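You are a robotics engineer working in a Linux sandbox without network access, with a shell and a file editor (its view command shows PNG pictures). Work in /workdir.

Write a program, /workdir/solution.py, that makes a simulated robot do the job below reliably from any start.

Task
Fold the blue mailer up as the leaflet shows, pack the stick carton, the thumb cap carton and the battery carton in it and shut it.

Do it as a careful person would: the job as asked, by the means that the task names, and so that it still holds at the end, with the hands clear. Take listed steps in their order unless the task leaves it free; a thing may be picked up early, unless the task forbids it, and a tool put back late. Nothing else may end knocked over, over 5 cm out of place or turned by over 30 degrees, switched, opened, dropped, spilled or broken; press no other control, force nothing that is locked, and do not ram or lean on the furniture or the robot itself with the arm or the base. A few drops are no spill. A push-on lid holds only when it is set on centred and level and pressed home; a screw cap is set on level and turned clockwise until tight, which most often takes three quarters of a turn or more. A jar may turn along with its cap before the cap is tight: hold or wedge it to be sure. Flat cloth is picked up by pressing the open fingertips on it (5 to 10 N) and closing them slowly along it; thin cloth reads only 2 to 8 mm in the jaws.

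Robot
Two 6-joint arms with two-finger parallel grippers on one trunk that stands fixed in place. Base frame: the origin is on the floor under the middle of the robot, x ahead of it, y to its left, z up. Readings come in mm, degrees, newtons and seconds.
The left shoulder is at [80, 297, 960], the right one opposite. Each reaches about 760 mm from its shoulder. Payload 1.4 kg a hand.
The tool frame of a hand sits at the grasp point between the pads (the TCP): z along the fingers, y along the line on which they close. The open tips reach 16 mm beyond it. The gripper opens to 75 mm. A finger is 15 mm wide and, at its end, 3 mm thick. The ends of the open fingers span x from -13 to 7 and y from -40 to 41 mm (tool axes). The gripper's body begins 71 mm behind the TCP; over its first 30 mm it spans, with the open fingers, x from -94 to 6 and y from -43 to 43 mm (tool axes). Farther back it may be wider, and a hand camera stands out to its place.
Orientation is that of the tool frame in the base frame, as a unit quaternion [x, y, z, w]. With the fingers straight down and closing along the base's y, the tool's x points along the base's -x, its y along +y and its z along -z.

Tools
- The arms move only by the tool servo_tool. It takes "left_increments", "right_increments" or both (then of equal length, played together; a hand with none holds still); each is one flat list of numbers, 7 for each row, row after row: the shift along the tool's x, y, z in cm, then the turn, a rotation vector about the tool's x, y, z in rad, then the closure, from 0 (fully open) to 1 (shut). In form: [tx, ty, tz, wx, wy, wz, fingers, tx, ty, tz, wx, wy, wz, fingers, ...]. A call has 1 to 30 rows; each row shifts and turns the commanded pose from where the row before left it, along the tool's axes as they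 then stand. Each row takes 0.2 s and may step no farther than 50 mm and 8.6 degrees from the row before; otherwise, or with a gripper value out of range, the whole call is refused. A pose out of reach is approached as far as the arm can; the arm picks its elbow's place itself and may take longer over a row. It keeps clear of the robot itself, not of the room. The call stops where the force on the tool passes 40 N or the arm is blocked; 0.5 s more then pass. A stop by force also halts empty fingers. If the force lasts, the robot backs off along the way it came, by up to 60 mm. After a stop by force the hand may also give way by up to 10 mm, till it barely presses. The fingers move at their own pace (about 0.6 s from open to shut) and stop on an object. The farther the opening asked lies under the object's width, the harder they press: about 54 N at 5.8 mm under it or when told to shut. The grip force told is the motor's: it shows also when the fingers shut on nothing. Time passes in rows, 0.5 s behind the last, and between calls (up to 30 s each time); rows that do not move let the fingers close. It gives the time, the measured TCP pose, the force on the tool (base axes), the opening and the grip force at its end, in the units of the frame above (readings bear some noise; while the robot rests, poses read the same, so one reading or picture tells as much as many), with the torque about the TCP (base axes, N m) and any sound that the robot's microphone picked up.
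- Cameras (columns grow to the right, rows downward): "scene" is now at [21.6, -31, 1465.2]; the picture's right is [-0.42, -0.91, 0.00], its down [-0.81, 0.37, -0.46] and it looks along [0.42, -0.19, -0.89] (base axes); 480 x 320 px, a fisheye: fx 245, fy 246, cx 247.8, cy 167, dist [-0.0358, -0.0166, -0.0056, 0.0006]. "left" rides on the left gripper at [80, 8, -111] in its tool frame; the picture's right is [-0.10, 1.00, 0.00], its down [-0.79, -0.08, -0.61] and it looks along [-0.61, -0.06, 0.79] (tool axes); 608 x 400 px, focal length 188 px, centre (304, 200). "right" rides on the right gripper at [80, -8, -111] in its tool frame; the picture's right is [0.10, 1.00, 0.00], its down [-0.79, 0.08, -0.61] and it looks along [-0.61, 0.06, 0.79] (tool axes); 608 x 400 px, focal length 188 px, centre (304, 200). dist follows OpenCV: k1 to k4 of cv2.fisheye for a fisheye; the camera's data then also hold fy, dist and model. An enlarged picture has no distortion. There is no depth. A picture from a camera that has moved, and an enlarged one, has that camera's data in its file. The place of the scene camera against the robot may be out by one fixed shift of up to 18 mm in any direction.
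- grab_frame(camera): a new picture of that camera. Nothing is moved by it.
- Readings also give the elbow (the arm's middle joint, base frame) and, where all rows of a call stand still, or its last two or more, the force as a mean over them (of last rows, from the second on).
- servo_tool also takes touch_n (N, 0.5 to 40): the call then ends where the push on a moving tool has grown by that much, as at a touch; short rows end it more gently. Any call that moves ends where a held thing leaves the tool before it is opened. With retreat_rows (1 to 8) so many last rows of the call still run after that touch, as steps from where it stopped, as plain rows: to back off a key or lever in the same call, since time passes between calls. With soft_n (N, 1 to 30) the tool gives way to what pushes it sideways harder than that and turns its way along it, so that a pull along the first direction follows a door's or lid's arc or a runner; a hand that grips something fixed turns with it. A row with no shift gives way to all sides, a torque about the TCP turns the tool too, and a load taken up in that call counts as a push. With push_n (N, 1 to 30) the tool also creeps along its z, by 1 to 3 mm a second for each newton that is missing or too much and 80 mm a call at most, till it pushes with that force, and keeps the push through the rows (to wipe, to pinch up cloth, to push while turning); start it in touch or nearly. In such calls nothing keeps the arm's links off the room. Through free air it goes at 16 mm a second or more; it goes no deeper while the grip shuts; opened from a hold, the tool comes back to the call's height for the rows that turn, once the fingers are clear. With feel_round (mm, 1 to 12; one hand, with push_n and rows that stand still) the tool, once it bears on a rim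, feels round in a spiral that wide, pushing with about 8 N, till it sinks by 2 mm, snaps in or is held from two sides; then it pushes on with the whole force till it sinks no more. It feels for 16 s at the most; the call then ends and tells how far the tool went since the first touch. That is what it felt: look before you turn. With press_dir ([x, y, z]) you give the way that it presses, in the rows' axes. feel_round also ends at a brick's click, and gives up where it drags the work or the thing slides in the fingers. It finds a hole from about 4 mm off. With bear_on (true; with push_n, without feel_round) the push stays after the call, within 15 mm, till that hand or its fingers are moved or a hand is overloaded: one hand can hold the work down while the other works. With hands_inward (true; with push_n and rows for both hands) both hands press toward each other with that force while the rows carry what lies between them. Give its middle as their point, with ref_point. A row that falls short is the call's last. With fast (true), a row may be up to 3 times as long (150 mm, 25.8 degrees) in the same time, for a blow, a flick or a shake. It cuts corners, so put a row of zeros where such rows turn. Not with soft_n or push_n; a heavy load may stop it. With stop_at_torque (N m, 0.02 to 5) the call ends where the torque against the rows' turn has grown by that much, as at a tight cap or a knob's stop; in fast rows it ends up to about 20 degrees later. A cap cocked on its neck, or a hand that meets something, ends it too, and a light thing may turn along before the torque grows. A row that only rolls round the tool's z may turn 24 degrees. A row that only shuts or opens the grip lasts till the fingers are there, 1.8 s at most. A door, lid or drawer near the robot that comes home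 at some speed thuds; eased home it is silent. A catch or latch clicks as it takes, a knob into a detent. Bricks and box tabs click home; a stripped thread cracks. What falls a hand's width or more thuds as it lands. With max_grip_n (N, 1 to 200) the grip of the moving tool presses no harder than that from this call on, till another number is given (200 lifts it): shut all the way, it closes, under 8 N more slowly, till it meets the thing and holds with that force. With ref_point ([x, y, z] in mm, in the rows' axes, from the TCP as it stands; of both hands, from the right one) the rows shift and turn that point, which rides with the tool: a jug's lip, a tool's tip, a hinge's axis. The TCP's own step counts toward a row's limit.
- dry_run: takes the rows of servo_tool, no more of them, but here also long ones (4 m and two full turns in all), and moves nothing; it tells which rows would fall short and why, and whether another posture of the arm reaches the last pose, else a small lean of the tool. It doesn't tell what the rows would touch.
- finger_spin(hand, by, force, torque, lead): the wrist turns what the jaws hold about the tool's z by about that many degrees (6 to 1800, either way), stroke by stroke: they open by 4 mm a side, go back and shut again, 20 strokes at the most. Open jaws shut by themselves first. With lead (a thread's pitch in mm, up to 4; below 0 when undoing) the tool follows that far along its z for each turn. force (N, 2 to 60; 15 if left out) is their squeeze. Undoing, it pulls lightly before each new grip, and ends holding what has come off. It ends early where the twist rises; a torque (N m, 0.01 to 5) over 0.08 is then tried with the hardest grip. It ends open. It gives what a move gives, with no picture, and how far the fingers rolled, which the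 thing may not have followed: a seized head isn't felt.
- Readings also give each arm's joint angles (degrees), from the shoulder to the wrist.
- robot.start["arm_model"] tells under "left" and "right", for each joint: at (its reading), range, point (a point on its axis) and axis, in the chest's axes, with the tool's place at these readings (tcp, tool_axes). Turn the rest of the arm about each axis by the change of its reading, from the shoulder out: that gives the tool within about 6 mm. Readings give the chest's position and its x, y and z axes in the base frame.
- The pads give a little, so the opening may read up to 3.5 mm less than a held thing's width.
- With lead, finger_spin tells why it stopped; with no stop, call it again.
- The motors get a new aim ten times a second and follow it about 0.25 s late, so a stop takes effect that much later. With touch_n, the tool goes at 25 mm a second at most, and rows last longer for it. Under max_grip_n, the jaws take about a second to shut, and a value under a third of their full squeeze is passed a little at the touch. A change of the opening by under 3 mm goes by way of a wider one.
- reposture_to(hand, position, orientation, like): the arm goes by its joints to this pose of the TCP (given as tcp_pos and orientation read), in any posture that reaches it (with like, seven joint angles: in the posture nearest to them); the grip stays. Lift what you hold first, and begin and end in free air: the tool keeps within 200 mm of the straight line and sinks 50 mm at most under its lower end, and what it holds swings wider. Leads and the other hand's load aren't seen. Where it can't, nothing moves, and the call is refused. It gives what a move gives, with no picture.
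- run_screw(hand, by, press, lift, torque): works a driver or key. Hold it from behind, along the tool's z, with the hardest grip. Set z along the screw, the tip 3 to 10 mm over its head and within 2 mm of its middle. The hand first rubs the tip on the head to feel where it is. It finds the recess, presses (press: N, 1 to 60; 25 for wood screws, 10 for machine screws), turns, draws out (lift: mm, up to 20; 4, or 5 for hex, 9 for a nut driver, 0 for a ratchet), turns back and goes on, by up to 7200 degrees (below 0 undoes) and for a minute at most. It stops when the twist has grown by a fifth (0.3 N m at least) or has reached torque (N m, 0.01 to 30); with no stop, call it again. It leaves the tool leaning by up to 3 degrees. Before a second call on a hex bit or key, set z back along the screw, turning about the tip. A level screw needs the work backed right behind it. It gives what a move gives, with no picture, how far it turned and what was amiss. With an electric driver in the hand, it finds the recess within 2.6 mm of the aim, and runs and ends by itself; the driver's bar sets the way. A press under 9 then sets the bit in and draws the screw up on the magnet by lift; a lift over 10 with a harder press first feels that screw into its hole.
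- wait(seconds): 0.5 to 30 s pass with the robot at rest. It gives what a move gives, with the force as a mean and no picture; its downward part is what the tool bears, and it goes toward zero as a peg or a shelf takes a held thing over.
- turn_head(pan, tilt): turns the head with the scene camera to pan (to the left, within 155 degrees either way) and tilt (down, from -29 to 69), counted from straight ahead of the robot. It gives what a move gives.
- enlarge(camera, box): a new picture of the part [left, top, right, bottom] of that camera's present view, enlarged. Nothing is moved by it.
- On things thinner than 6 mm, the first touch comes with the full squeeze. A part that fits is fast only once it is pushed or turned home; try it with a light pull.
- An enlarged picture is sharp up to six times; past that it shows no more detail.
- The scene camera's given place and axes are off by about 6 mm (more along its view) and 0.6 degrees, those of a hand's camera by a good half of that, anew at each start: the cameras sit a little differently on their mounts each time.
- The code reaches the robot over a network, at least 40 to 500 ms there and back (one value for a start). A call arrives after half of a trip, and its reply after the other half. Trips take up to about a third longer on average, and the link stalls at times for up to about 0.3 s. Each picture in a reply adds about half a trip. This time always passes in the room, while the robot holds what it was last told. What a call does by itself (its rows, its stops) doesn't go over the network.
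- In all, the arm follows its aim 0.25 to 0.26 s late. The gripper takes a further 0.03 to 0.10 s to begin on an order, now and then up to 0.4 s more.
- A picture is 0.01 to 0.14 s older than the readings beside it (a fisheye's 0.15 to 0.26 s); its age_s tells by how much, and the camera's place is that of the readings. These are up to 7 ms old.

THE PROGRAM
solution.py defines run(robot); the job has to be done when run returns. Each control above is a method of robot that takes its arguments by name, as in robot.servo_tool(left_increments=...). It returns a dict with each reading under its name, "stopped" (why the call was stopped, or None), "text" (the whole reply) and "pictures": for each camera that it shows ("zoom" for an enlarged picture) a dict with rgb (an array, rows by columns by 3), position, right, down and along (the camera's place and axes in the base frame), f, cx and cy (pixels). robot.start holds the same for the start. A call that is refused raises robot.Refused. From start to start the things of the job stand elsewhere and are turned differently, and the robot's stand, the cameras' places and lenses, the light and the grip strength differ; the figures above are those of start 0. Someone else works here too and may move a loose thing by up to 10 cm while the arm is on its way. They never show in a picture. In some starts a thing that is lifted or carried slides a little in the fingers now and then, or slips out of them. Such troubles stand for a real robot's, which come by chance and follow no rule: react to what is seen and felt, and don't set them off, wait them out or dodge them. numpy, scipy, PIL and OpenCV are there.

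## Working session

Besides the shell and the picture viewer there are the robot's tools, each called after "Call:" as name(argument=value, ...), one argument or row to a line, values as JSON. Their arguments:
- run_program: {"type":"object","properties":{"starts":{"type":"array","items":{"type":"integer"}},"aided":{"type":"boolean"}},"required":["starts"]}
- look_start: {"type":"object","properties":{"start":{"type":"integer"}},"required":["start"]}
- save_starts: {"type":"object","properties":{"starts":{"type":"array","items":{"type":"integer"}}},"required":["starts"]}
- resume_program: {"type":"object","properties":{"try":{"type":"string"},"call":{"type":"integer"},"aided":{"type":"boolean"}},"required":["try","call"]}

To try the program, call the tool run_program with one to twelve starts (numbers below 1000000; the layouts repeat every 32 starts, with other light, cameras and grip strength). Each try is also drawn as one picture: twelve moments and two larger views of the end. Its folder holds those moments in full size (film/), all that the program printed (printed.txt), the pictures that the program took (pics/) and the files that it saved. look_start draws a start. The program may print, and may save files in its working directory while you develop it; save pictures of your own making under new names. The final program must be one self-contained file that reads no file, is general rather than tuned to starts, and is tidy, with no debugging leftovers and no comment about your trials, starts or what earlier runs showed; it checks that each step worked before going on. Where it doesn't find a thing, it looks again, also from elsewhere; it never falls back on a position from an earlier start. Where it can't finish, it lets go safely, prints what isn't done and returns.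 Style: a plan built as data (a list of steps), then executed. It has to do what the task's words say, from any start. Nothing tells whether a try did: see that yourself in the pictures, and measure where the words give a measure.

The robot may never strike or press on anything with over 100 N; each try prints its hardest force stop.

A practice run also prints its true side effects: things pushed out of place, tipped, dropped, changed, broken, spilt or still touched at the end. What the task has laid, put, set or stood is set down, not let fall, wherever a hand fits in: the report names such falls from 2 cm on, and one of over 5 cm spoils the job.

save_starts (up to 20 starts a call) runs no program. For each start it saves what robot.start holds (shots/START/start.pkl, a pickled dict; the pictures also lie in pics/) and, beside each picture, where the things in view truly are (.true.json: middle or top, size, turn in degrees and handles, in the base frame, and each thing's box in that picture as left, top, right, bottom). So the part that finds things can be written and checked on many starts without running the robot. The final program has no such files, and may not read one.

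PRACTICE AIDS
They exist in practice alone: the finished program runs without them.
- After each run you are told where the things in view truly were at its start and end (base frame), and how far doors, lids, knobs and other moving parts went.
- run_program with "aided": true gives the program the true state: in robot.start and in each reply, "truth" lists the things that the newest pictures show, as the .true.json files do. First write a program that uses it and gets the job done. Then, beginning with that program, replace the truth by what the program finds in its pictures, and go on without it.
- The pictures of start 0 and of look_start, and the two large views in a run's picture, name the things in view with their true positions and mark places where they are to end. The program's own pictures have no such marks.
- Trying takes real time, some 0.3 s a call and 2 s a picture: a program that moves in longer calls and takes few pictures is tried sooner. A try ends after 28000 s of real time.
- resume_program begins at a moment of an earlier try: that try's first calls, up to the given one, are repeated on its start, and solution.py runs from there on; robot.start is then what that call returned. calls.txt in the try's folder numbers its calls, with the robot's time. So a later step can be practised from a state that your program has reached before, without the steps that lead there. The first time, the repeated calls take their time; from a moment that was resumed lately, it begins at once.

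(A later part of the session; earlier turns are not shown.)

```bash
cd /workdir; cat src/p5*
```

```text
# ---------------------------------------------------- looking and laying out

def flat_station(job):
    """The front wall's edge is to lie well on the table or well beyond its edge, so that a fingertip gets at it."""
    return job.station(372, 50, 62 if job.table.front > 270 else 150, 205)


def tilt_station(job):
    return job.station(352, 60, -20, 205)


def front_station(job):
    return job.station(392, 50, 55, 205)


def work_station(job):
    return job.station(408, 15, 55, 150)


def packing_station(job):
    return job.station(413, 100, 70, 215) @ Frame(R=turn(Z * 22))


def closing_station(job):
    return job.station(398, 15, 42, 130)


def survey(job):
    for hand in job.hands:
        hand.park()
    job.body.face(*next(job.head_poses))
    job.look_at_blank()
    job.table.measure(job.body.picture("scene"))


def calibrate_hands(job, outlooks):
    """Let each hand's camera see the blank from several poses."""
    for hand in job.hands:
        for pose in outlooks:
            aim = outlook(hand.arm, job.box, *pose)
            if aim:
                hand.go(hand.reach([aim, aim]))
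                sight_blank(job.body, hand.arm, job.box)
        hand.park()
    job.home = np.mean([hand.arm.tool.p - hand.arm.reading.p for hand in job.hands], axis=0)


def calibrated(job):
    """The blank has stayed where it was, and both hands have seen it."""
    before = job.box
    job.look_at_blank()
    if not job.is_at(before, 3, 1):
        for hand in job.hands:
            hand.arm.sightings = [seen for seen in hand.arm.sightings if seen[0] is not before]
        return False
    return all(sum(seen[0] is before for seen in hand.arm.sightings) >= 2 for hand in job.hands)


def slide_blank(job):
    """Press a fingertip of each hand on the blank, and slide and turn it toward its place, stroke by stroke."""
    goal = flat_station(job)
    for _ in range(7):
        if job.is_at(goal, 12, 3):
            return
        start = job.box
        end = start.toward(goal, min(1, 50 / (abs(turn_of(goal.R @ start.R.T)[2]) + 1e-6)))
        middle = start.toward(end, 0.5)

        def touching(hand, share, force=0, up=0, pull=0):
            spot = middle.inverse()(middle((0, 30, BOARD)) - 100 * hand.side * Y)
            point, way = start.toward(end, share)(spot) + up * Z, end(spot) - start(spot)
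            out = (point - shoulder(hand.name)) * (1, 1, 0)
            R = tool_axes(lean(heading(out), np.interp(np.linalg.norm(out), (300, 650), (5, 42))), -out)
            push = pull * way / max(10, np.linalg.norm(way)) - force * Z
            return Aim(Frame(point, R) @ Frame(-HEEL), 0, push, HEEL)

        job.together(lambda hand: hand.reach([touching(hand, 0, up=70), touching(hand, 0, up=12)])
                     + [touching(hand, 0, 1).slowly()] + [touching(hand, 0, 7)] * 2)
        job.together(lambda hand: [touching(hand, share, 7, pull=3) for share in np.linspace(0, 1, 8)]
                     + [touching(hand, 1, 7, pull=3), touching(hand, 1, 7), touching(hand, 1)], step=12)
        job.together(lambda hand: [touching(hand, 1, up=10), touching(hand, 1, up=70)])
        job.together(Hand.parking)
        job.box = end
        job.look_at_blank()


# ----------------------------------------------------------------- cartons

PAD = vec(0, 0, 9)
CARTON_GRIP = 20
LEANING = {"lid": (-45, 30)}
BEDS = (vec(-27, 2, 3), vec(27, 2, 3), vec(0, 2, 20))


def distance(point):
    return np.linalg.norm((point - shoulder("right"))[:2])


def carton_grip(frame, pitch, opening=0, up=0):
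    """The fingers across a carton, the hand leaning by pitch toward the carton's +x end."""
    return Aim(frame @ Frame((0, 0, 12 + up), turned(ALONG, y=pitch)) @ Frame(-PAD), opening, touch=PAD)


def pitches(arm, frame, up):
    """The leans at which the arm reaches a carton that lies so, and can raise it."""
    return [pitch for pitch in (*range(-10, 45, 5), 44, 47)
            if arm.margin([carton_grip(frame, pitch), carton_grip(frame, pitch, up=up)]) > 5]


def grips(arm, frame):
    """The ways of taking a carton that lies so: by which of its ends the hand stands, and its lean."""
    return [(end, pitch) for end in (0, 180) for pitch in pitches(arm, frame @ Frame(R=turn(Z * end)), 50)]


def choose_grip(takes, puts):
    """The best pair of a way of taking and a lean for setting down; they may differ a little."""
    options = [(3 * abs(put - pitch) + abs(pitch - 27), end, pitch, put) for end, pitch in takes for put in puts
               if abs(put - pitch) <= 17]
    return min(options)[1:] if options else None


def pick_up(job, carton, end, pitch):
    hand = job.right

    def grip(opening, up=0):
        return carton_grip(carton.frame @ Frame(R=turn(Z * end)), pitch, opening, up)

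    wide = carton.size[1] + 26
    hand.go(hand.reach([grip(wide, 50)] * 2), grip=FULL_GRIP)
    look_again(job, carton)
    hand.go([grip(wide, 25), grip(wide).slowly(8)])
    hand.go([grip(0)] * 6, grip=CARTON_GRIP)
    if abs(hand.arm.opening - carton.size[2]) < 4:
        across = carton.frame.R[:, 1] * np.sign(carton.frame.R[:, 1] @ (0.5, 1, 0))
        over = grip(OPENING, 20).shifted(55 * across)
        hand.go([grip(OPENING)] * 4 + [grip(OPENING, 20), over.slowly(8), over.shifted(40 * Z)], grip=FULL_GRIP)
        raise Failed(f"the {carton.name} stood on its edge")
    check_held(hand, carton)
    job.carried = (carton, carton.frame @ Frame(R=turn(Z * end)), pitch)
    hand.go([grip(0, 40).slowly(15)])
    check_held(hand, carton)


def look_again(job, carton):
    """See with the hand's camera that the carton still lies where it did."""
    seen = carton.fit(job.body.picture("right"), carton.frame.p)
    if seen is None or np.linalg.norm(seen.p - carton.frame.p) > 15:
        raise Failed(f"the {carton.name} is not where it was")
    carton.frame = level_frame(*seen.p, heading(carton.frame.R[:, 0])
                               + wrap(heading(seen.R[:, 0]) - heading(carton.frame.R[:, 0]), 180))


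def check_held(hand, carton):
    if abs(hand.arm.opening - carton.size[1]) > 6:
        raise Failed(f"the {carton.name} is not in the fingers")


def work_area(job):
    """The cells of the table that the blank or a low hand will pass over."""
    stations = [job.box, flat_station(job), tilt_station(job)]
    area = job.table.under_blank([a.toward(b, share) for a, b in zip(stations, stations[1:])
                                  for share in np.linspace(0, 1, 30)])
    for station in (tilt_station(job), front_station(job), work_station(job)):
        job.table.fill(area, station([(0, -110, 0), (340, -110, 0), (340, 62, 0), (0, 62, 0)]))
    return cv2.dilate(area, cv2.getStructuringElement(cv2.MORPH_ELLIPSE, (7, 7)))


def overlaps(job, area, carton, frame, grown=(0, 0)):
    return job.table.sample(area, frame(carton.footprint(grown))).any()


def under_others(job, carton):
    area = np.zeros(job.table.SHAPE, np.uint8)
    for other in job.cartons:
        if other is not carton and other not in job.packed:
            job.table.fill(area, other.frame(other.outline((6, 6))))
    return area


def lower(hand, carton, place, put, pitch):
    """Carry the carton to a place and lower it; if something else lies there, raise it again and give False."""
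    above, down = (carton_grip(place, put, up=up) for up in (45, carton.size[0] / 2 * sin(abs(put - pitch))))
    hand.go(hand.reach([above]))
    check_held(hand, carton)
    hand.go([down.shifted(Z * 22), down.shifted(Z * 8).slowly(), down.slowly(2), down.shifted(STILL, -Z)])
    if hand.miss()[2] > 9:
        hand.go([above])
        return False
    return True


def leave(job, carton, place, put):
    """Open the fingers from a carton that stands on the table, and rise."""
    hand, wide = job.right, carton.size[1] + 14
    carton.frame, job.carried = place, None
    hand.go([hand.arm.aim.opened(wide)] * 3 + [carton_grip(place, put, wide, 50)], grip=FULL_GRIP)


def put_back(job):
    """Set the carton that is being carried down where it was taken from."""
    hand, (carton, place, pitch) = job.right, job.carried
    job.carried = None
    check_held(hand, carton)
    x, _, z = job.box.inverse()(hand.arm.tool.p)
    if x < 200 and job.angles["back"]:
        risen = Aim(hand.arm.tool).shifted(Z * max(0, 112 - z))
        hand.go([risen.slowly(12), risen.shifted(job.box.R @ vec(205 - x, -20, 0))])
    lower(hand, carton, place, pitch, pitch)
    leave(job, carton, place, pitch)


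def carry_aside(job, carton, within=np.inf):
    """Carry a carton to the nearest place out of the work's way; False if there is none to be reached."""
    hand, table = job.right, job.table
    takes, taken, barred = grips(hand.arm, carton.frame), under_others(job, carton), job.work_area | 1 - table.top
    spots = [vec(x, y, table.height) for x in np.arange(table.front + 40, 720, 6)
             for y in np.arange(table.right + 24, table.right + 200, 12)]
    for place in (level_frame(*spot, 180) for spot in sorted(spots, key=distance) if distance(spot) < within):
        if takes and not overlaps(job, barred, carton, place) and not overlaps(job, taken, carton, place, (0, 16)):
            choice = choose_grip(takes, pitches(hand.arm, place, 45))
            if choice:
                break
    else:
        return False
    end, pitch, put = choice
    pick_up(job, carton, end, pitch)
    if lower(hand, carton, place, put, pitch):
        leave(job, carton, place, put)
    else:
        put_back(job)
    return True


def draw_near(job, carton, mailer):
    """Hook a finger over a carton that lies too far off to be gripped, and slide it nearer; False if it can't be."""
    hand, start = job.right, carton.frame
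    out = heading(start.p - shoulder("right"))
    barred = under_others(job, carton) | mailer | 1 - job.table.top
    shifts = [length * vec(cos(out + aside), sin(out + aside), 0) for length in range(-50, -180, -15)
              for aside in (0, 15, -15, 30, -30, 45, 60)]
    for shift in shifts:
        if grips(hand.arm, Frame(start.p + 0.8 * shift, start.R)) and not any(
                overlaps(job, barred, carton, Frame(start.p + share * shift, start.R)) for share in (0.4, 0.7, 1)):
            break
    else:
        return False

    def touching(beyond, tilt, share=0.0, force=0, up=0):
        outward = lean(out, 90)
        edge = (carton.size[:2] / 2 / np.maximum(np.abs(outward @ carton.frame.R)[:2], 0.01)).min()
        sunk = max(0, beyond) * cos(tilt + 13) / sin(tilt + 13)
        point = carton.frame.p + (edge + beyond) * outward + share * shift + Z * (carton.size[2] - sunk + up)
        return Aim(Frame(point, tool_axes(lean(out, tilt), lean(out - 90, 90))) @ Frame(-TIP), 0,
                   force * (0.4 * unit(shift) - Z))

    poses = [(beyond, tilt) for beyond in (15, -8, -16, -24) for tilt in range(42, 64, 3)
             if hand.arm.margin([touching(beyond, tilt), touching(beyond, tilt, up=45)]) > 4]
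    if not poses:
        return False
    pose = poses[0]
    stroke = 1 if pose[0] > 0 else min(1, 45 / np.linalg.norm(shift))
    hand.go(hand.reach([touching(*pose, up=45)] * 2))
    look_again(job, carton)
    hand.go([touching(*pose, up=12), touching(*pose).slowly(), touching(*pose, 0, 3)]
            + [touching(*pose, share, 3).slowly(10) for share in (0.05, stroke)]
            + [touching(*pose, stroke)] * 2 + [touching(*pose, stroke - 0.05, up=55)])
    return True


def find_cartons(job):
    """The cartons that are not packed yet, as they lie now, the nearest first."""
    for hand in job.hands:
        hand.park()
    cartons = [carton for carton in job.cartons if carton not in job.packed]
    for carton in cartons:
        job.look_for(carton)
    return sorted(cartons, key=lambda carton: distance(carton.frame.p))


def clear_cartons(job):
    """Move the cartons that are in the work's way to the side of the table."""
    job.work_area = work_area(job)
    core = cv2.erode(job.work_area, np.ones((5, 5)))
    for _ in range(12):
        cartons = find_cartons(job)
        misplaced = [carton for carton in cartons if overlaps(job, core, carton, carton.frame)]
        if not misplaced:
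            return
        blank = job.table.under_blank([job.box])
        if not (any(carry_aside(job, carton) for carton in misplaced)
                or any(draw_near(job, carton, blank) for carton in misplaced if not grips(job.right.arm, carton.frame))
                or any(carry_aside(job, carton, distance(carton.frame.p) - 10) for carton in cartons)):
            break
    raise Failed("there is no room for the cartons")


def note_packed(job):
    """Count as packed each carton of whose colour a wide patch shows in the box's opening."""
    job.right.park()
    job.look(LEANING)
    view = job.body.close_up(job.box((0, 0, 40)), 130)
    opening = job.box(np.moveaxis(np.mgrid[-76:77:2, -46:47:2, 72:73][..., 0], 0, -1))
    for carton in job.cartons:
        patch = cv2.blur(view.sample(np.float32(view.carton(carton.colour)), opening), (13, 13), borderType=0).max()
        if patch > 0.5 and carton not in job.packed:
            job.packed.append(carton)


def pack(job, number):
    """Set the nearest carton down on the next bed in the box."""
    hand, bed = job.right, BEDS[number]

    def place(pitch):
        return job.box @ level_frame(*bed + 1.5 * (pitch - 30) * Y, -90)

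    if len(job.packed) > number:
        return
    for _ in range(4):
        carton = find_cartons(job)[0]
        choice = choose_grip(grips(hand.arm, carton.frame),
                             [put for put in (20, 25, 30, 35) if put in pitches(hand.arm, place(put), 92 - bed[2])])
        if choice:
            break
        box = np.zeros(job.table.SHAPE, np.uint8)
        job.table.fill(box, job.box([(-110, -70, 0), (110, -70, 0), (110, 70, 0), (-110, 70, 0)]))
        if not (carry_aside(job, carton) or draw_near(job, carton, box)):
            break
    if not choice:
        raise Failed(f"the {carton.name} is out of reach")
    end, pitch, put = choice
    pick_up(job, carton, end, pitch)
    over = carton_grip(place(put), put, up=92 - bed[2])
    beside = over.shifted(job.box.R @ vec(205 - bed[0], -20, 0))
    hand.go(hand.reach([beside, over]))
    check_held(hand, carton)
    down = carton_grip(place(put), put, up=1 + carton.size[0] / 2 * sin(abs(put - pitch)))
    wide = carton.size[1] + 6
    hand.go([down.shifted(Z * 15).slowly(12), down.shifted(Z * 6).slowly(), down.slowly(2)])
    job.carried = None
    hand.go([down.opened(wide)] * 3 + [over.opened(wide).slowly(12), beside.opened(wide)], grip=FULL_GRIP)
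    note_packed(job)
```

```bash
cd /workdir; cat src/p2* src/p3*; cat ds.py
```

```text
# ------------------------------------------------------ the mailer's shape

BOARD = 3.0
MIRROR = np.diag([-1.0, 1, 1])
SIDES = {"right": 1, "left": -1}


def hinge(point, axis, angle):
    return Frame(point, turn(axis * angle)) @ Frame(-vec(point))


class Panel:
    """One piece of the blank between creases. The mailer's axes: x to the right, y toward the lid, z up."""

    def __init__(self, parent, outline):
        """The outline runs from one end of the crease round to the other, with the card on its left."""
        self.parent, self.outline = parent, np.array(outline, np.float32)
        self.pivot = vec(outline[0], BOARD / 2)
        self.axis = unit(vec(outline[-1], BOARD / 2) - self.pivot) * -1
        self.low = self.outline.min(0) - 2
        self.mask = np.zeros(np.int32(self.outline.max(0) - self.low + 4)[::-1], np.uint8)
        cv2.fillPoly(self.mask, [np.int32(np.round(self.outline - self.low))], 1)

    def covers(self, points):
        cells = np.clip(np.round(points[..., :2] - self.low), 0, np.array(self.mask.shape[::-1]) - 1).astype(int)
        return self.mask[cells[..., 1], cells[..., 0]] > 0

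    def find_cut_edges(self, others):
        """Points along the edges that join no other panel, each with its outward direction and its length."""
        found = []
        for a, b in zip(self.outline, np.roll(self.outline, -1, 0)):
            length = np.linalg.norm(b - a)
            count, out = int(np.ceil(length / 4)), vec((b - a)[1], (a - b)[0], 0) / length
            for point in (vec(a + (b - a) * (i + 0.5) / count, BOARD / 2) for i in range(count)):
                if not any(other.covers(point + 0.9 * out) for other in others):
                    found.append(vec(point, out * length / count))
        self.edge, self.out = np.split(np.reshape(found, (-1, 6)), 2, axis=1)


def mailer_panels():
    def mirrored(half):
        return [(-x, y) for x, y in half[::-1]]

    ear = [(85, 54.5), (128, 54.5), (132, 58), (132, 104), (107, 118.5), (85, 120)]
    front = [(0.1, -111.5), (7.4, -114.6), (10.5, -122.3), (85, -122.3), (85, -51.5)]
    tuck = [(72, 221.9)] + [(50 + 22 * cos(a), 263.7 + 22 * sin(a)) for a in np.linspace(0, 90, 5)]
    shapes = {"base": (None, [(88.2, -51.5), (88.2, 51.5), (-88.2, 51.5), (-88.2, -51.5)]),
              "front": ("base", mirrored(front) + front),
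              "back": ("base", [(85, 51.5), (85, 122.3), (-85, 122.3), (-85, 51.5)]),
              "lid": ("back", [(76.7, 122.3), (76.7, 221.9), (-76.7, 221.9), (-76.7, 122.3)]),
              "tuck": ("lid", tuck + mirrored(tuck))}
    sided = {"front ear": ("front", [(x, -y) for x, y in ear[::-1]]), "back ear": ("back", ear),
             "wall": ("base", [(88.2, -53), (159.3, -53), (159.3, 53), (88.2, 53)]),
             "top": ("wall", [(159.3, -48.5), (166.1, -48.3), (166.1, 48.3), (159.3, 48.5)]),
             "inner": ("top", [(166.1, -48.3), (235, -45.5), (235, 45.5), (166.1, 48.3)]),
             "wing": ("lid", [(76.7, 124.5), (88, 125.5), (100, 130), (112, 137.5), (125, 149.5), (138.5, 166),
                              (138.5, 192.5), (76.7, 214)])}
    for hand, side in SIDES.items():
        for name, (parent, outline) in sided.items():
            shapes[f"{hand} {name}"] = (f"{hand} {parent}" if parent in sided else parent,
                                        outline if side > 0 else mirrored(outline))
    panels = {name: Panel(*shape) for name, shape in shapes.items()}
    for panel in panels.values():
        panel.find_cut_edges([other for other in panels.values() if other is not panel])
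    return panels


PANELS = mailer_panels()


def panel_frames(box, angles):
    """Where each panel lies, as a placement of the flat blank."""
    frames = {}
    for name, panel in PANELS.items():
        frames[name] = frames[panel.parent] @ hinge(panel.pivot, panel.axis, angles[name]) if panel.parent else box
    return frames


# ------------------------------------------------------------------ vision

CARD_COLOUR = vec(60, 87, 118)


class View:
    """A picture with its camera, its colours balanced so that the mailer's card has its usual blue."""

    def __init__(self, data, error, gain):
        self.f, self.scale = data["f"], vec(data["f"], data.get("fy", data["f"]))
        self.centre = vec(data["cx"], data["cy"])
        self.dist = data["dist"] if data.get("model") == "fisheye" else None
        axes = Rotation.from_matrix(np.column_stack([data["right"], data["down"], data["along"]])).as_matrix()
        self.frame = error @ Frame(data["position"], axes)
        self.rgb = cv2.GaussianBlur(data["rgb"].astype(np.float32), (0, 0), 0.7)
        self.balance(gain)

    def balance(self, gain):
        self.rgb *= gain
        self.blue = self.contrast(2, 0)

    def contrast(self, first, second):
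        a, b = self.rgb[..., first], self.rgb[..., second]
        return (a - b) / (a + b + 25)

    def project(self, points):
        c = (np.asarray(points, float) - self.frame.p) @ self.frame.R
        if self.dist is None:
            gain = 1 / np.maximum(c[..., 2:], 1e-3)
        else:
            r = np.linalg.norm(c[..., :2], axis=-1, keepdims=True) + 1e-9
            angle = np.arctan2(r, c[..., 2:])
            gain = angle * np.polyval([*self.dist[::-1], 1], angle ** 2) / r
        return self.centre + self.scale * gain * c[..., :2]

    def sample(self, image, points):
        pixels = np.atleast_3d(self.project(points).T).T
        grid = (np.clip(pixels, -1e4, 1e4) - 0.5).astype(np.float32)
        return cv2.remap(image, grid[..., 0], grid[..., 1], cv2.INTER_LINEAR).reshape(points.shape[:-1] + image.shape[2:])

    def fill(self, canvas, points):
        cv2.fillPoly(canvas, [np.int32((np.clip(self.project(points), -1e4, 1e4) - 0.5) * 16)], 1, shift=4)

    def card_gain(self):
        """The colour gains that would give the blue card in this picture its usual colour."""
        card = self.rgb[self.blue > 0.15]
        return CARD_COLOUR / np.median(card, 0) if len(card) > 300 else np.ones(3)

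    def robot(self):
        """The wide grey patches of the picture."""
        grey = np.uint8((self.blue > -0.2) & (self.blue < 0.11) & (self.contrast(1, 0) < 0.11))
        return cv2.dilate(cv2.morphologyEx(grey, cv2.MORPH_OPEN, np.ones((7, 7))), np.ones((5, 5))) > 0

    def wood(self):
        return (self.blue < -0.2) & (self.contrast(0, 1) < 0.21) & (self.contrast(0, 1) > 0) & (self.rgb[..., 0] > 80)

    def carton(self, colour):
        if colour == "orange":
            return self.contrast(0, 1) > 0.23
        if colour == "green":
            return (self.contrast(1, 0) > 0.1) & (self.contrast(1, 2) > 0.06)
        return (np.abs(self.blue) < 0.15) & (self.rgb.min(2) > 120)

    def blueness(self):
        """From 1 on blue card to -1 off it."""
        return np.clip(np.minimum(self.blue - 0.13, 2 * self.contrast(2, 1) - 0.05) / 0.1, -1, 1)

    def same_as(self, earlier):
        """The patches that look as they did in an earlier picture from the same place."""
        pixels = np.moveaxis(np.indices(self.blue.shape)[::-1], 0, -1) + 0.5
        rays = np.dstack([(pixels - self.centre) / self.scale, np.ones(self.blue.shape)])
        before = earlier.sample(earlier.rgb, earlier.frame.p + rays @ self.frame.R.T)
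        now, before = (cv2.GaussianBlur(image, (0, 0), 1.5) for image in (self.rgb, before))
        alike = np.abs(now - before).max(2) < 6 + 0.12 * before.max(2)
        return cv2.morphologyEx(np.uint8(alike), cv2.MORPH_OPEN, np.ones((5, 5))) > 0

    def card(self, backdrop=None):
        """The blueness, but 0 where the robot or a carton may hide the mailer, and never card on the backdrop."""
        cartons = cv2.erode(np.uint8(self.carton("orange") | self.carton("green")), np.ones((3, 3)))
        blueness = self.blueness()
        card = blueness * ~(self.robot() | (cv2.dilate(cartons, np.ones((11, 11))) > 0) & (blueness < 0))
        if backdrop:
            card = np.where(self.same_as(backdrop), -1.0 * (card <= 0), card)
        return card.astype(np.float32)

    def as_backdrop(self, blank):
        """This picture with the flat blank and all that is nearer than its middle blacked out."""
        hidden = draw_mailer(self, panel_frames(blank, dict.fromkeys(PANELS, 0)), self.blue.shape)[0]
        hidden[int(self.project(blank.p)[1]):] = 1
        self.rgb[cv2.dilate(hidden, np.ones((9, 9))) > 0] = 0
        return self


def climb(score, start, steps, rounds=4):
    """The best values near start, found by steps (one for each value, or rows of them) halved from round to round."""
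    best, top, steps = vec(start), score(vec(start)), np.diag(steps) if np.ndim(steps) == 1 else np.array(steps)
    for _ in range(rounds):
        for _ in range(8):
            before = top
            for step in steps:
                for trial in (best + step, best - step):
                    value = score(trial)
                    if value > top:
                        best, top = trial, value
                        break
            if top == before:
                break
        steps = steps / 2
    return best, top


def draw_mailer(view, frames, shape):
    """The blue faces that the camera sees, as a mask; and the cut edges that it sees, with their areas in pixels."""
    canvas, points, areas, owners = np.zeros(shape, np.float32), [], [], []
    eyes = {name: frame.inverse()(view.frame.p) for name, frame in frames.items()}
    for name, panel in PANELS.items():
        height = np.full((len(panel.outline), 1), BOARD * (eyes[name][2] > 0))
        view.fill(canvas, frames[name](np.hstack([panel.outline, height])))
        sight = eyes[name] - panel.edge
        points.append(frames[name](panel.edge))
        areas.append(BOARD * view.f ** 2 * (sight * panel.out).sum(1) / np.linalg.norm(sight, axis=1) ** 3)
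        owners += [name] * len(sight)
    points, areas, owners = np.vstack(points), np.concatenate(areas), np.array(owners)
    points, areas, owners = points[areas > 0], areas[areas > 0], owners[areas > 0]
    for name, panel in PANELS.items():
        local = frames[name].inverse()(points)
        share = (BOARD / 2 - local[:, 2]) / (eyes[name][2] - local[:, 2] + 1e-9)
        crossing = local + share[:, None] * (eyes[name] - local)
        areas = areas * ~((share > 0.002) & (share < 1) & panel.covers(crossing) & (owners != name))
    return canvas, points, areas


def mailer_match(view, card, box, angles):
    """How many more blue pixels than others the mailer's faces cover, were it so placed and folded."""
    canvas, points, areas = draw_mailer(view, panel_frames(box, angles), card.shape)
    return float(np.vdot(canvas, card) - areas @ (view.sample(canvas, points) * view.sample(card, points)))


def fit_mailer(sights, box, angles, doubts):
    """Fit the mailer's place and the angles named in doubts (each with its range) to views and their card."""
    names = list(doubts)
    expected = vec(0, 0, 0, [angles[name] for name in names])

    def state(values):
        return box @ level_frame(*values[:2], 0, values[2]), {**angles, **dict(zip(names, values[3:]))}

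    def score(values):
        match = sum(mailer_match(view, card, *state(values)) for view, card in sights)
        return match - 0.5 * np.abs(values - expected).sum()

    def scan(best):
        for i, name in enumerate(names):
            best = max([best] + [vec(best[:3 + i], angle, best[4 + i:]) for angle in np.arange(*doubts[name], 3)],
                       key=score)
        return best

    def refine(best, size):
        simplex = np.vstack([best, best + size * np.diag(vec(1, 1, 0.3, [1.5] * len(names)))])
        return minimize(lambda values: -score(values), best, method="Nelder-Mead",
                        options={"initial_simplex": simplex, "xatol": 0.3, "fatol": 5, "maxfev": 130}).x

    moved = scan(climb(score, expected, vec(8, 8, 3, [8] * len(names)), 2)[0])
    best = max(refine(moved, 4), refine(scan(expected), 4), key=score)
    return state(refine(scan(best), 1.5))


def find_edges(view, points, normals, reach):
    """For each model point: its pixel, the outward direction, how far off blue meets wood, and if it does."""
    pixels = view.project(points)
    along = view.project(points + 0.5 * np.cross(Z, normals)) - pixels
    out = along[:, ::-1] * (1, -1) / (np.linalg.norm(along, axis=1, keepdims=True) + 1e-9)
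    out *= np.sign(((view.project(points + 0.5 * normals) - pixels) * out).sum(1, keepdims=True))
    steps = np.arange(-reach - 3, reach + 3.01, 0.5)
    grid = (np.clip(pixels[:, None] + out[:, None] * steps[:, None], -1e4, 1e4) - 0.5).astype(np.float32)
    blue = cv2.remap(view.blue, grid[..., 0], grid[..., 1], cv2.INTER_LINEAR)
    drop = (blue[:, 4:-8] - blue[:, 8:-4]) * (blue[:, :-12] > 0.12) * (blue[:, 12:] < -0.05)
    drop *= 1 - 0.5 * (steps[6:-6] / reach) ** 2
    best = np.clip(drop.argmax(1), 1, drop.shape[1] - 2)
    before, peak, after = (drop[np.arange(len(best)), best + i] for i in (-1, 0, 1))
    fine = 0.25 * (before - after) / np.minimum(before - 2 * peak + after, -1e-3) * (before > 0) * (after > 0)
    ahead = (points - view.frame.p) @ view.frame.R[:, 2] > 20
    return pixels, out, steps[6:-6][best] + np.clip(fine, -0.5, 0.5), (peak > 0.1) & ahead


def fit_flat(view, blank, reaches=(45, 45, 30, 20, 12, 8, 5, 4, 3, 3)):
    """Lay the flat blank's outline on a picture: its frame, the fit's information and the edge points met."""
    points = np.vstack([panel.edge for panel in PANELS.values()])
    normals = np.vstack([panel.out for panel in PANELS.values()])
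    normals /= np.linalg.norm(normals, axis=1, keepdims=True)
    free = ~np.any([panel.covers(points + 4 * normals) for panel in PANELS.values()], axis=0)
    points, normals = points[free] + Z * BOARD / 2, normals[free]
    for reach in reaches:
        placed = blank(points)
        pixels, out, miss, found = find_edges(view, placed, normals @ blank.R.T, reach)
        if found.sum() < 20:
            return blank, np.zeros((6, 6)), 0
        moves = [axis for axis in np.eye(3)] + [np.cross(axis, placed - blank.p) / 100 for axis in np.eye(3)]
        J = np.column_stack([((view.project(placed + 0.1 * m) - pixels) * out).sum(1) * 10 for m in moves])
        change = np.zeros(6)
        for _ in range(6):
            weight = found / (1 + ((miss - J @ change) / max(0.5, reach / 6)) ** 2)
            information = (J.T * weight) @ J
            change = np.linalg.solve(information + np.eye(6) * 0.003 * reach, (J.T * weight) @ miss)
        blank = Frame(blank.p + change[:3], turn(np.degrees(change[3:] / 100)) @ blank.R)
    return blank, information, int((found & (np.abs(miss - J @ change) < 1)).sum())


class Table:
    """The table top as a map seen from above, in square cells."""

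    CELL, CORNER, SHAPE = 4, vec(100, -500), (225, 300)

    def __init__(self, height):
        self.height = height
        cells = np.moveaxis(np.indices(self.SHAPE), 0, -1)
        self.points = np.dstack([self.CORNER + self.CELL * cells, np.full(self.SHAPE, height)])
        self.top, self.front, self.right = None, None, None

    def seen(self, view, mask, above=0):
        return view.sample(mask.astype(np.float32), self.points + above * Z)

    def fill(self, canvas, points):
        cv2.fillPoly(canvas, [np.int32((points[:, :2] - self.CORNER)[:, ::-1] / self.CELL * 16)], 1, shift=4)

    def sample(self, canvas, points):
        cells = np.clip(np.round((points[:, :2] - self.CORNER) / self.CELL), 0, np.array(self.SHAPE) - 1).astype(int)
        return canvas[cells[:, 0], cells[:, 1]]

    def under_blank(self, blanks):
        canvas = np.zeros(self.SHAPE, np.uint8)
        for blank in blanks:
            for panel in PANELS.values():
                self.fill(canvas, blank(np.pad(panel.outline, ((0, 0), (0, 1)))))
        return canvas

    def find_blank(self, view):
        """Roughly where the flat blank lies, or None."""
        weights, pad = self.seen(view, view.card()), 80
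        middle = self.points[pad, pad]
        padded, found = np.pad(weights, pad), []
        for yaw in range(-180, 180, 4):
            shape = self.under_blank([level_frame(*middle, yaw)])[:2 * pad + 1, :2 * pad + 1].astype(np.float32)
            _, best, _, (column, row) = cv2.minMaxLoc(cv2.matchTemplate(padded, shape, cv2.TM_CCORR))
            found.append((best / shape.sum(), yaw, row, column))
        share, yaw, row, column = max(found)
        return level_frame(*self.points[row, column], yaw) if share > 0.5 else None

    def measure(self, view):
        """Find the free table top and its front and right edges."""
        wood = cv2.morphologyEx(np.uint8(self.seen(view, view.wood()) > 0.5), cv2.MORPH_OPEN, np.ones((3, 3)))
        _, labels, stats, _ = cv2.connectedComponentsWithStats(wood)
        rows, columns = np.nonzero(wood * (stats[labels, cv2.CC_STAT_AREA] > 600))
        if len(rows) < 2000:
            raise Failed("the table is not in sight")
        self.front = self.points[np.argmax(np.bincount(rows) > 20), 0, 0]
        self.right = self.points[0, np.argmax(np.bincount(columns) > 20), 1]
        self.top = np.zeros(self.SHAPE, np.uint8)
        for column in set(columns):
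            self.top[rows.min():rows[columns == column].max() + 1, column] = 1

    def find_carton(self, view, carton):
        """Roughly where a carton lies: a spot of its colour with table or mailer round it; or None."""
        def mean(image, width):
            return cv2.blur(image, (width // self.CELL,) * 2)

        colour = self.seen(view, view.carton(carton.colour), carton.size[2])
        ground = self.seen(view, view.wood() | (view.blue > 0.15))
        score = (mean(colour, 36) - 2 * mean(colour, 108)) * (mean(ground, 108) > 0.25) * self.top
        _, best, _, (column, row) = cv2.minMaxLoc(score)
        return self.points[row, column] if best > 0.15 else None


class Carton:
    """One of the cartons to be packed; its frame has x along its length and lies under its middle."""

    def __init__(self, name, colour, size):
        self.name, self.colour, self.size, self.frame = name, colour, vec(size), None

    def corners(self, frame):
        return frame(self.size * [(x, y, z) for x in (-0.5, 0.5) for y in (-0.5, 0.5) for z in (0, 1)])

    def outline(self, grown):
        return (self.size / 2 + vec(grown, 0)) * [(-1, -1, 0), (1, -1, 0), (1, 1, 0), (-1, 1, 0)]

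    def footprint(self, grown):
        return (self.size / 2 + vec(grown, 0)) * [(x, y, 0) for x in (-1, -0.5, 0, 0.5, 1) for y in (-1, 0, 1)]

    def fit(self, view, near):
        """Find the carton in a picture, about a point under it; its frame, or None if it is not there."""
        own = cv2.morphologyEx(np.uint8(view.carton(self.colour)), cv2.MORPH_CLOSE, np.ones((7, 7))) > 0
        weights = np.where(own, 1, -1.0 * (view.wood() | (view.blue > 0.15))).astype(np.float32)

        def mask(values):
            canvas = np.zeros(own.shape, np.float32)
            pixels = (view.project(self.corners(level_frame(*values[:2], near[2], values[2]))) - 0.5) * 16
            return cv2.fillConvexPoly(canvas, cv2.convexHull(np.int32(np.clip(pixels, -1e5, 1e5))), 1, shift=4)

        best, top = max((climb(lambda values: np.vdot(mask(values), weights), (*near[:2], yaw), (10, 10, 12), 5)
                         for yaw in (0, 45, 90, 135)), key=lambda found: found[1])
        return level_frame(*best[:2], near[2], best[2]) if top > 0.45 * mask(best).sum() > 0 else None


# ------------------------------------------------------------- calibration

ERROR_SPREAD = np.repeat([15, 1.2, 2.5, 2.5, 3.5, 0.35], 3)
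OUTLOOKS = ((0, 0, 10), (-80, 90, 35), (80, -90, 35), (0, 0, 45), (-80, -90, 20), (0, 180, 15), (80, 90, 20))


def calibrate(arm):
    """Fit the arm's errors to where its camera saw the blank from several poses."""
    def misses(errors):
        terms = [errors / ERROR_SPREAD]
        for blank, reading, seen, root in arm.sightings:
            expected = arm.true_tool(reading, errors) @ arm.mount_error(errors) @ seen
            terms.append(root @ vec(expected.p - blank.p, np.radians(turn_of(expected.R @ blank.R.T)) * 100))
        return np.concatenate(terms)
    arm.errors = least_squares(misses, arm.errors, x_scale=ERROR_SPREAD, loss="soft_l1", f_scale=2).x
    arm.aim = Aim(arm.true_tool(chain(arm.hand, arm.joints)[0], arm.errors), arm.aim.opening)


def sight_blank(body, arm, blank):
    """Note where the hand's camera sees the blank, and how surely, and calibrate the arm anew."""
    seen, information, count = fit_flat(body.balanced_picture(arm.hand), blank)
    if count < 85:
        return
    lever = np.eye(6)
    lever[:3, 3:] = np.cross(np.eye(3), blank.p - arm.tool.p).T / 100
    spread = np.linalg.inv(information / 2.5 + 1e-6 * np.eye(6)) + lever @ np.diag([0.25] * 3 + [0.06] * 3) @ lever.T
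    arm.sightings.append((blank, arm.reading, arm.reading.inverse() @ arm.camera_error().inverse() @ seen,
                          np.linalg.cholesky(np.linalg.inv(spread)).T))
    calibrate(arm)


def outlook(arm, blank, roll, azimuth, tilt):
    """A pose over the blank with this roll and lean, as near its middle as the arm reaches; or None."""
    side = HANDS[arm.hand]
    for back in np.arange(0, 0.6, 0.06):
        place = blank((0, 20, 90))
        place[:2] += back * (shoulder(arm.hand) - place)[:2]
        out = heading(place - shoulder(arm.hand))
        aim = Aim(Frame(place, tool_axes(lean(out + side * azimuth, tilt), turn(Z * (out + side * roll)) @ -X)))
        if arm.margin([aim]) > 6:
            return aim
    return None


"""dataset of looks from a run: for d in looks('101')"""
import sys,os,io,zlib,glob,re,json,pickle,types,numpy as np,cv2
src=''.join(open(f).read() for f in sorted(glob.glob('/workdir/src/p[0-9]*'))); G={'__name__':'sol'}; exec(compile(src,'sol','exec'),G); globals().update({k:v for k,v in G.items() if not k.startswith('__')})
np.set_printoptions(precision=1,suppress=True,linewidth=170)
class Any:
    def __init__(s,*a,**k): pass
class U(pickle.Unpickler):
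    def persistent_load(s,p): return None
    def find_class(s,m,n): return (G[n] if n in('Frame',) else Any) if m=='solmod' else super().find_class(m,n)
def state(d,i): return U(io.BytesIO(zlib.decompress(open(f'{d}/st_{i}.pkl','rb').read()))).load()
CODE={'FW':'front','BW':'back','L':'lid','TF':'tuck'}
for _s in('left','right'):
    for _c,_n in(('FE','front ear'),('BE','back ear'),('OW','wall'),('WT','top'),('IW','inner'),('LW','wing')): CODE[_s[0].upper()+_c]=f'{_s} {_n}'
NAME={v:k for k,v in CODE.items()}
def data(f):
    d=json.load(open(f[:-3]+'json')); d['rgb']=cv2.imread(f)[...,::-1]; return d
def zooms(d):
    c=[int(l.split()[0]) for l in open(d+'/calls.txt') if 'enlarge' in l]; return dict(zip(c,sorted(glob.glob(d+'/pics/*zoom.png'))))
def looks(run):
    for d in sorted(glob.glob(f'/workdir/runs/{run}_start*' if '_' not in run else f'/workdir/runs/{run}')):
        if not os.path.exists(d+'/st_5.pkl'): continue
        job,n5,_,dbg=state(d,5); Zs=zooms(d); ang=dict.fromkeys(PANELS,0.0); M=None; step=0; pend=[]
        for l in open(d+'/log.txt'):
            m=re.match(r'(\d+) \w.* c\d+ ',l)
            if m: step=int(m[1])+1
            m=re.match(r'\s+look (\d+) e\((\S+)\)',l)
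            if m:
                seen={CODE[k]:(float(a),float(b)) for k,a,b in re.findall(r'(\w+)=(-?\d+)/(-?\d+)',l)}
                o=types.SimpleNamespace(dir=d,start=int(d.split('start')[1]),call=int(m[1]),file=Zs[int(m[1])],step=step,seen=seen,err=eval(m[2]),job=job,ang=dict(ang),zs=Zs,n5=n5,
                    box=level_frame(M[0]+dbg['off'][0],M[1]+dbg['off'][1],740,M[2]-90))
                o.ang.update({k:v[1] for k,v in seen.items() if k.split()[-1]!='wall' or v[1]<45 or v[1]>70}); yield o; continue
            m=re.search(r'M\((-?\d+),(-?\d+),(-?\d+)\)',l)
            if m: M=[float(v) for v in m.groups()]
            for k,v in re.findall(r' ([A-Z]+)=(-?\d+)\b',l):
                if k in CODE: ang[CODE[k]]=float(v)
def view(o,f=None): return View(data(f or o.file),o.job.body.head_error,o.job.body.gains['scene'])
def overlay(v,box,ang,card=None):
    im=np.uint8(np.clip(v.rgb[...,::-1]*1.3,0,255)) if card is None else np.uint8(np.dstack([(card+1)*127]*3))
    im=np.ascontiguousarray(im)
    for n,f in panel_frames(box,ang).items():
        p=v.project(f(np.hstack([PANELS[n].outline,np.full((len(PANELS[n].outline),1),1.5)])))
        cv2.polylines(im,[np.int32((p-.5)*16)],True,(0,0,255),1,cv2.LINE_AA,4)
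    return im
```

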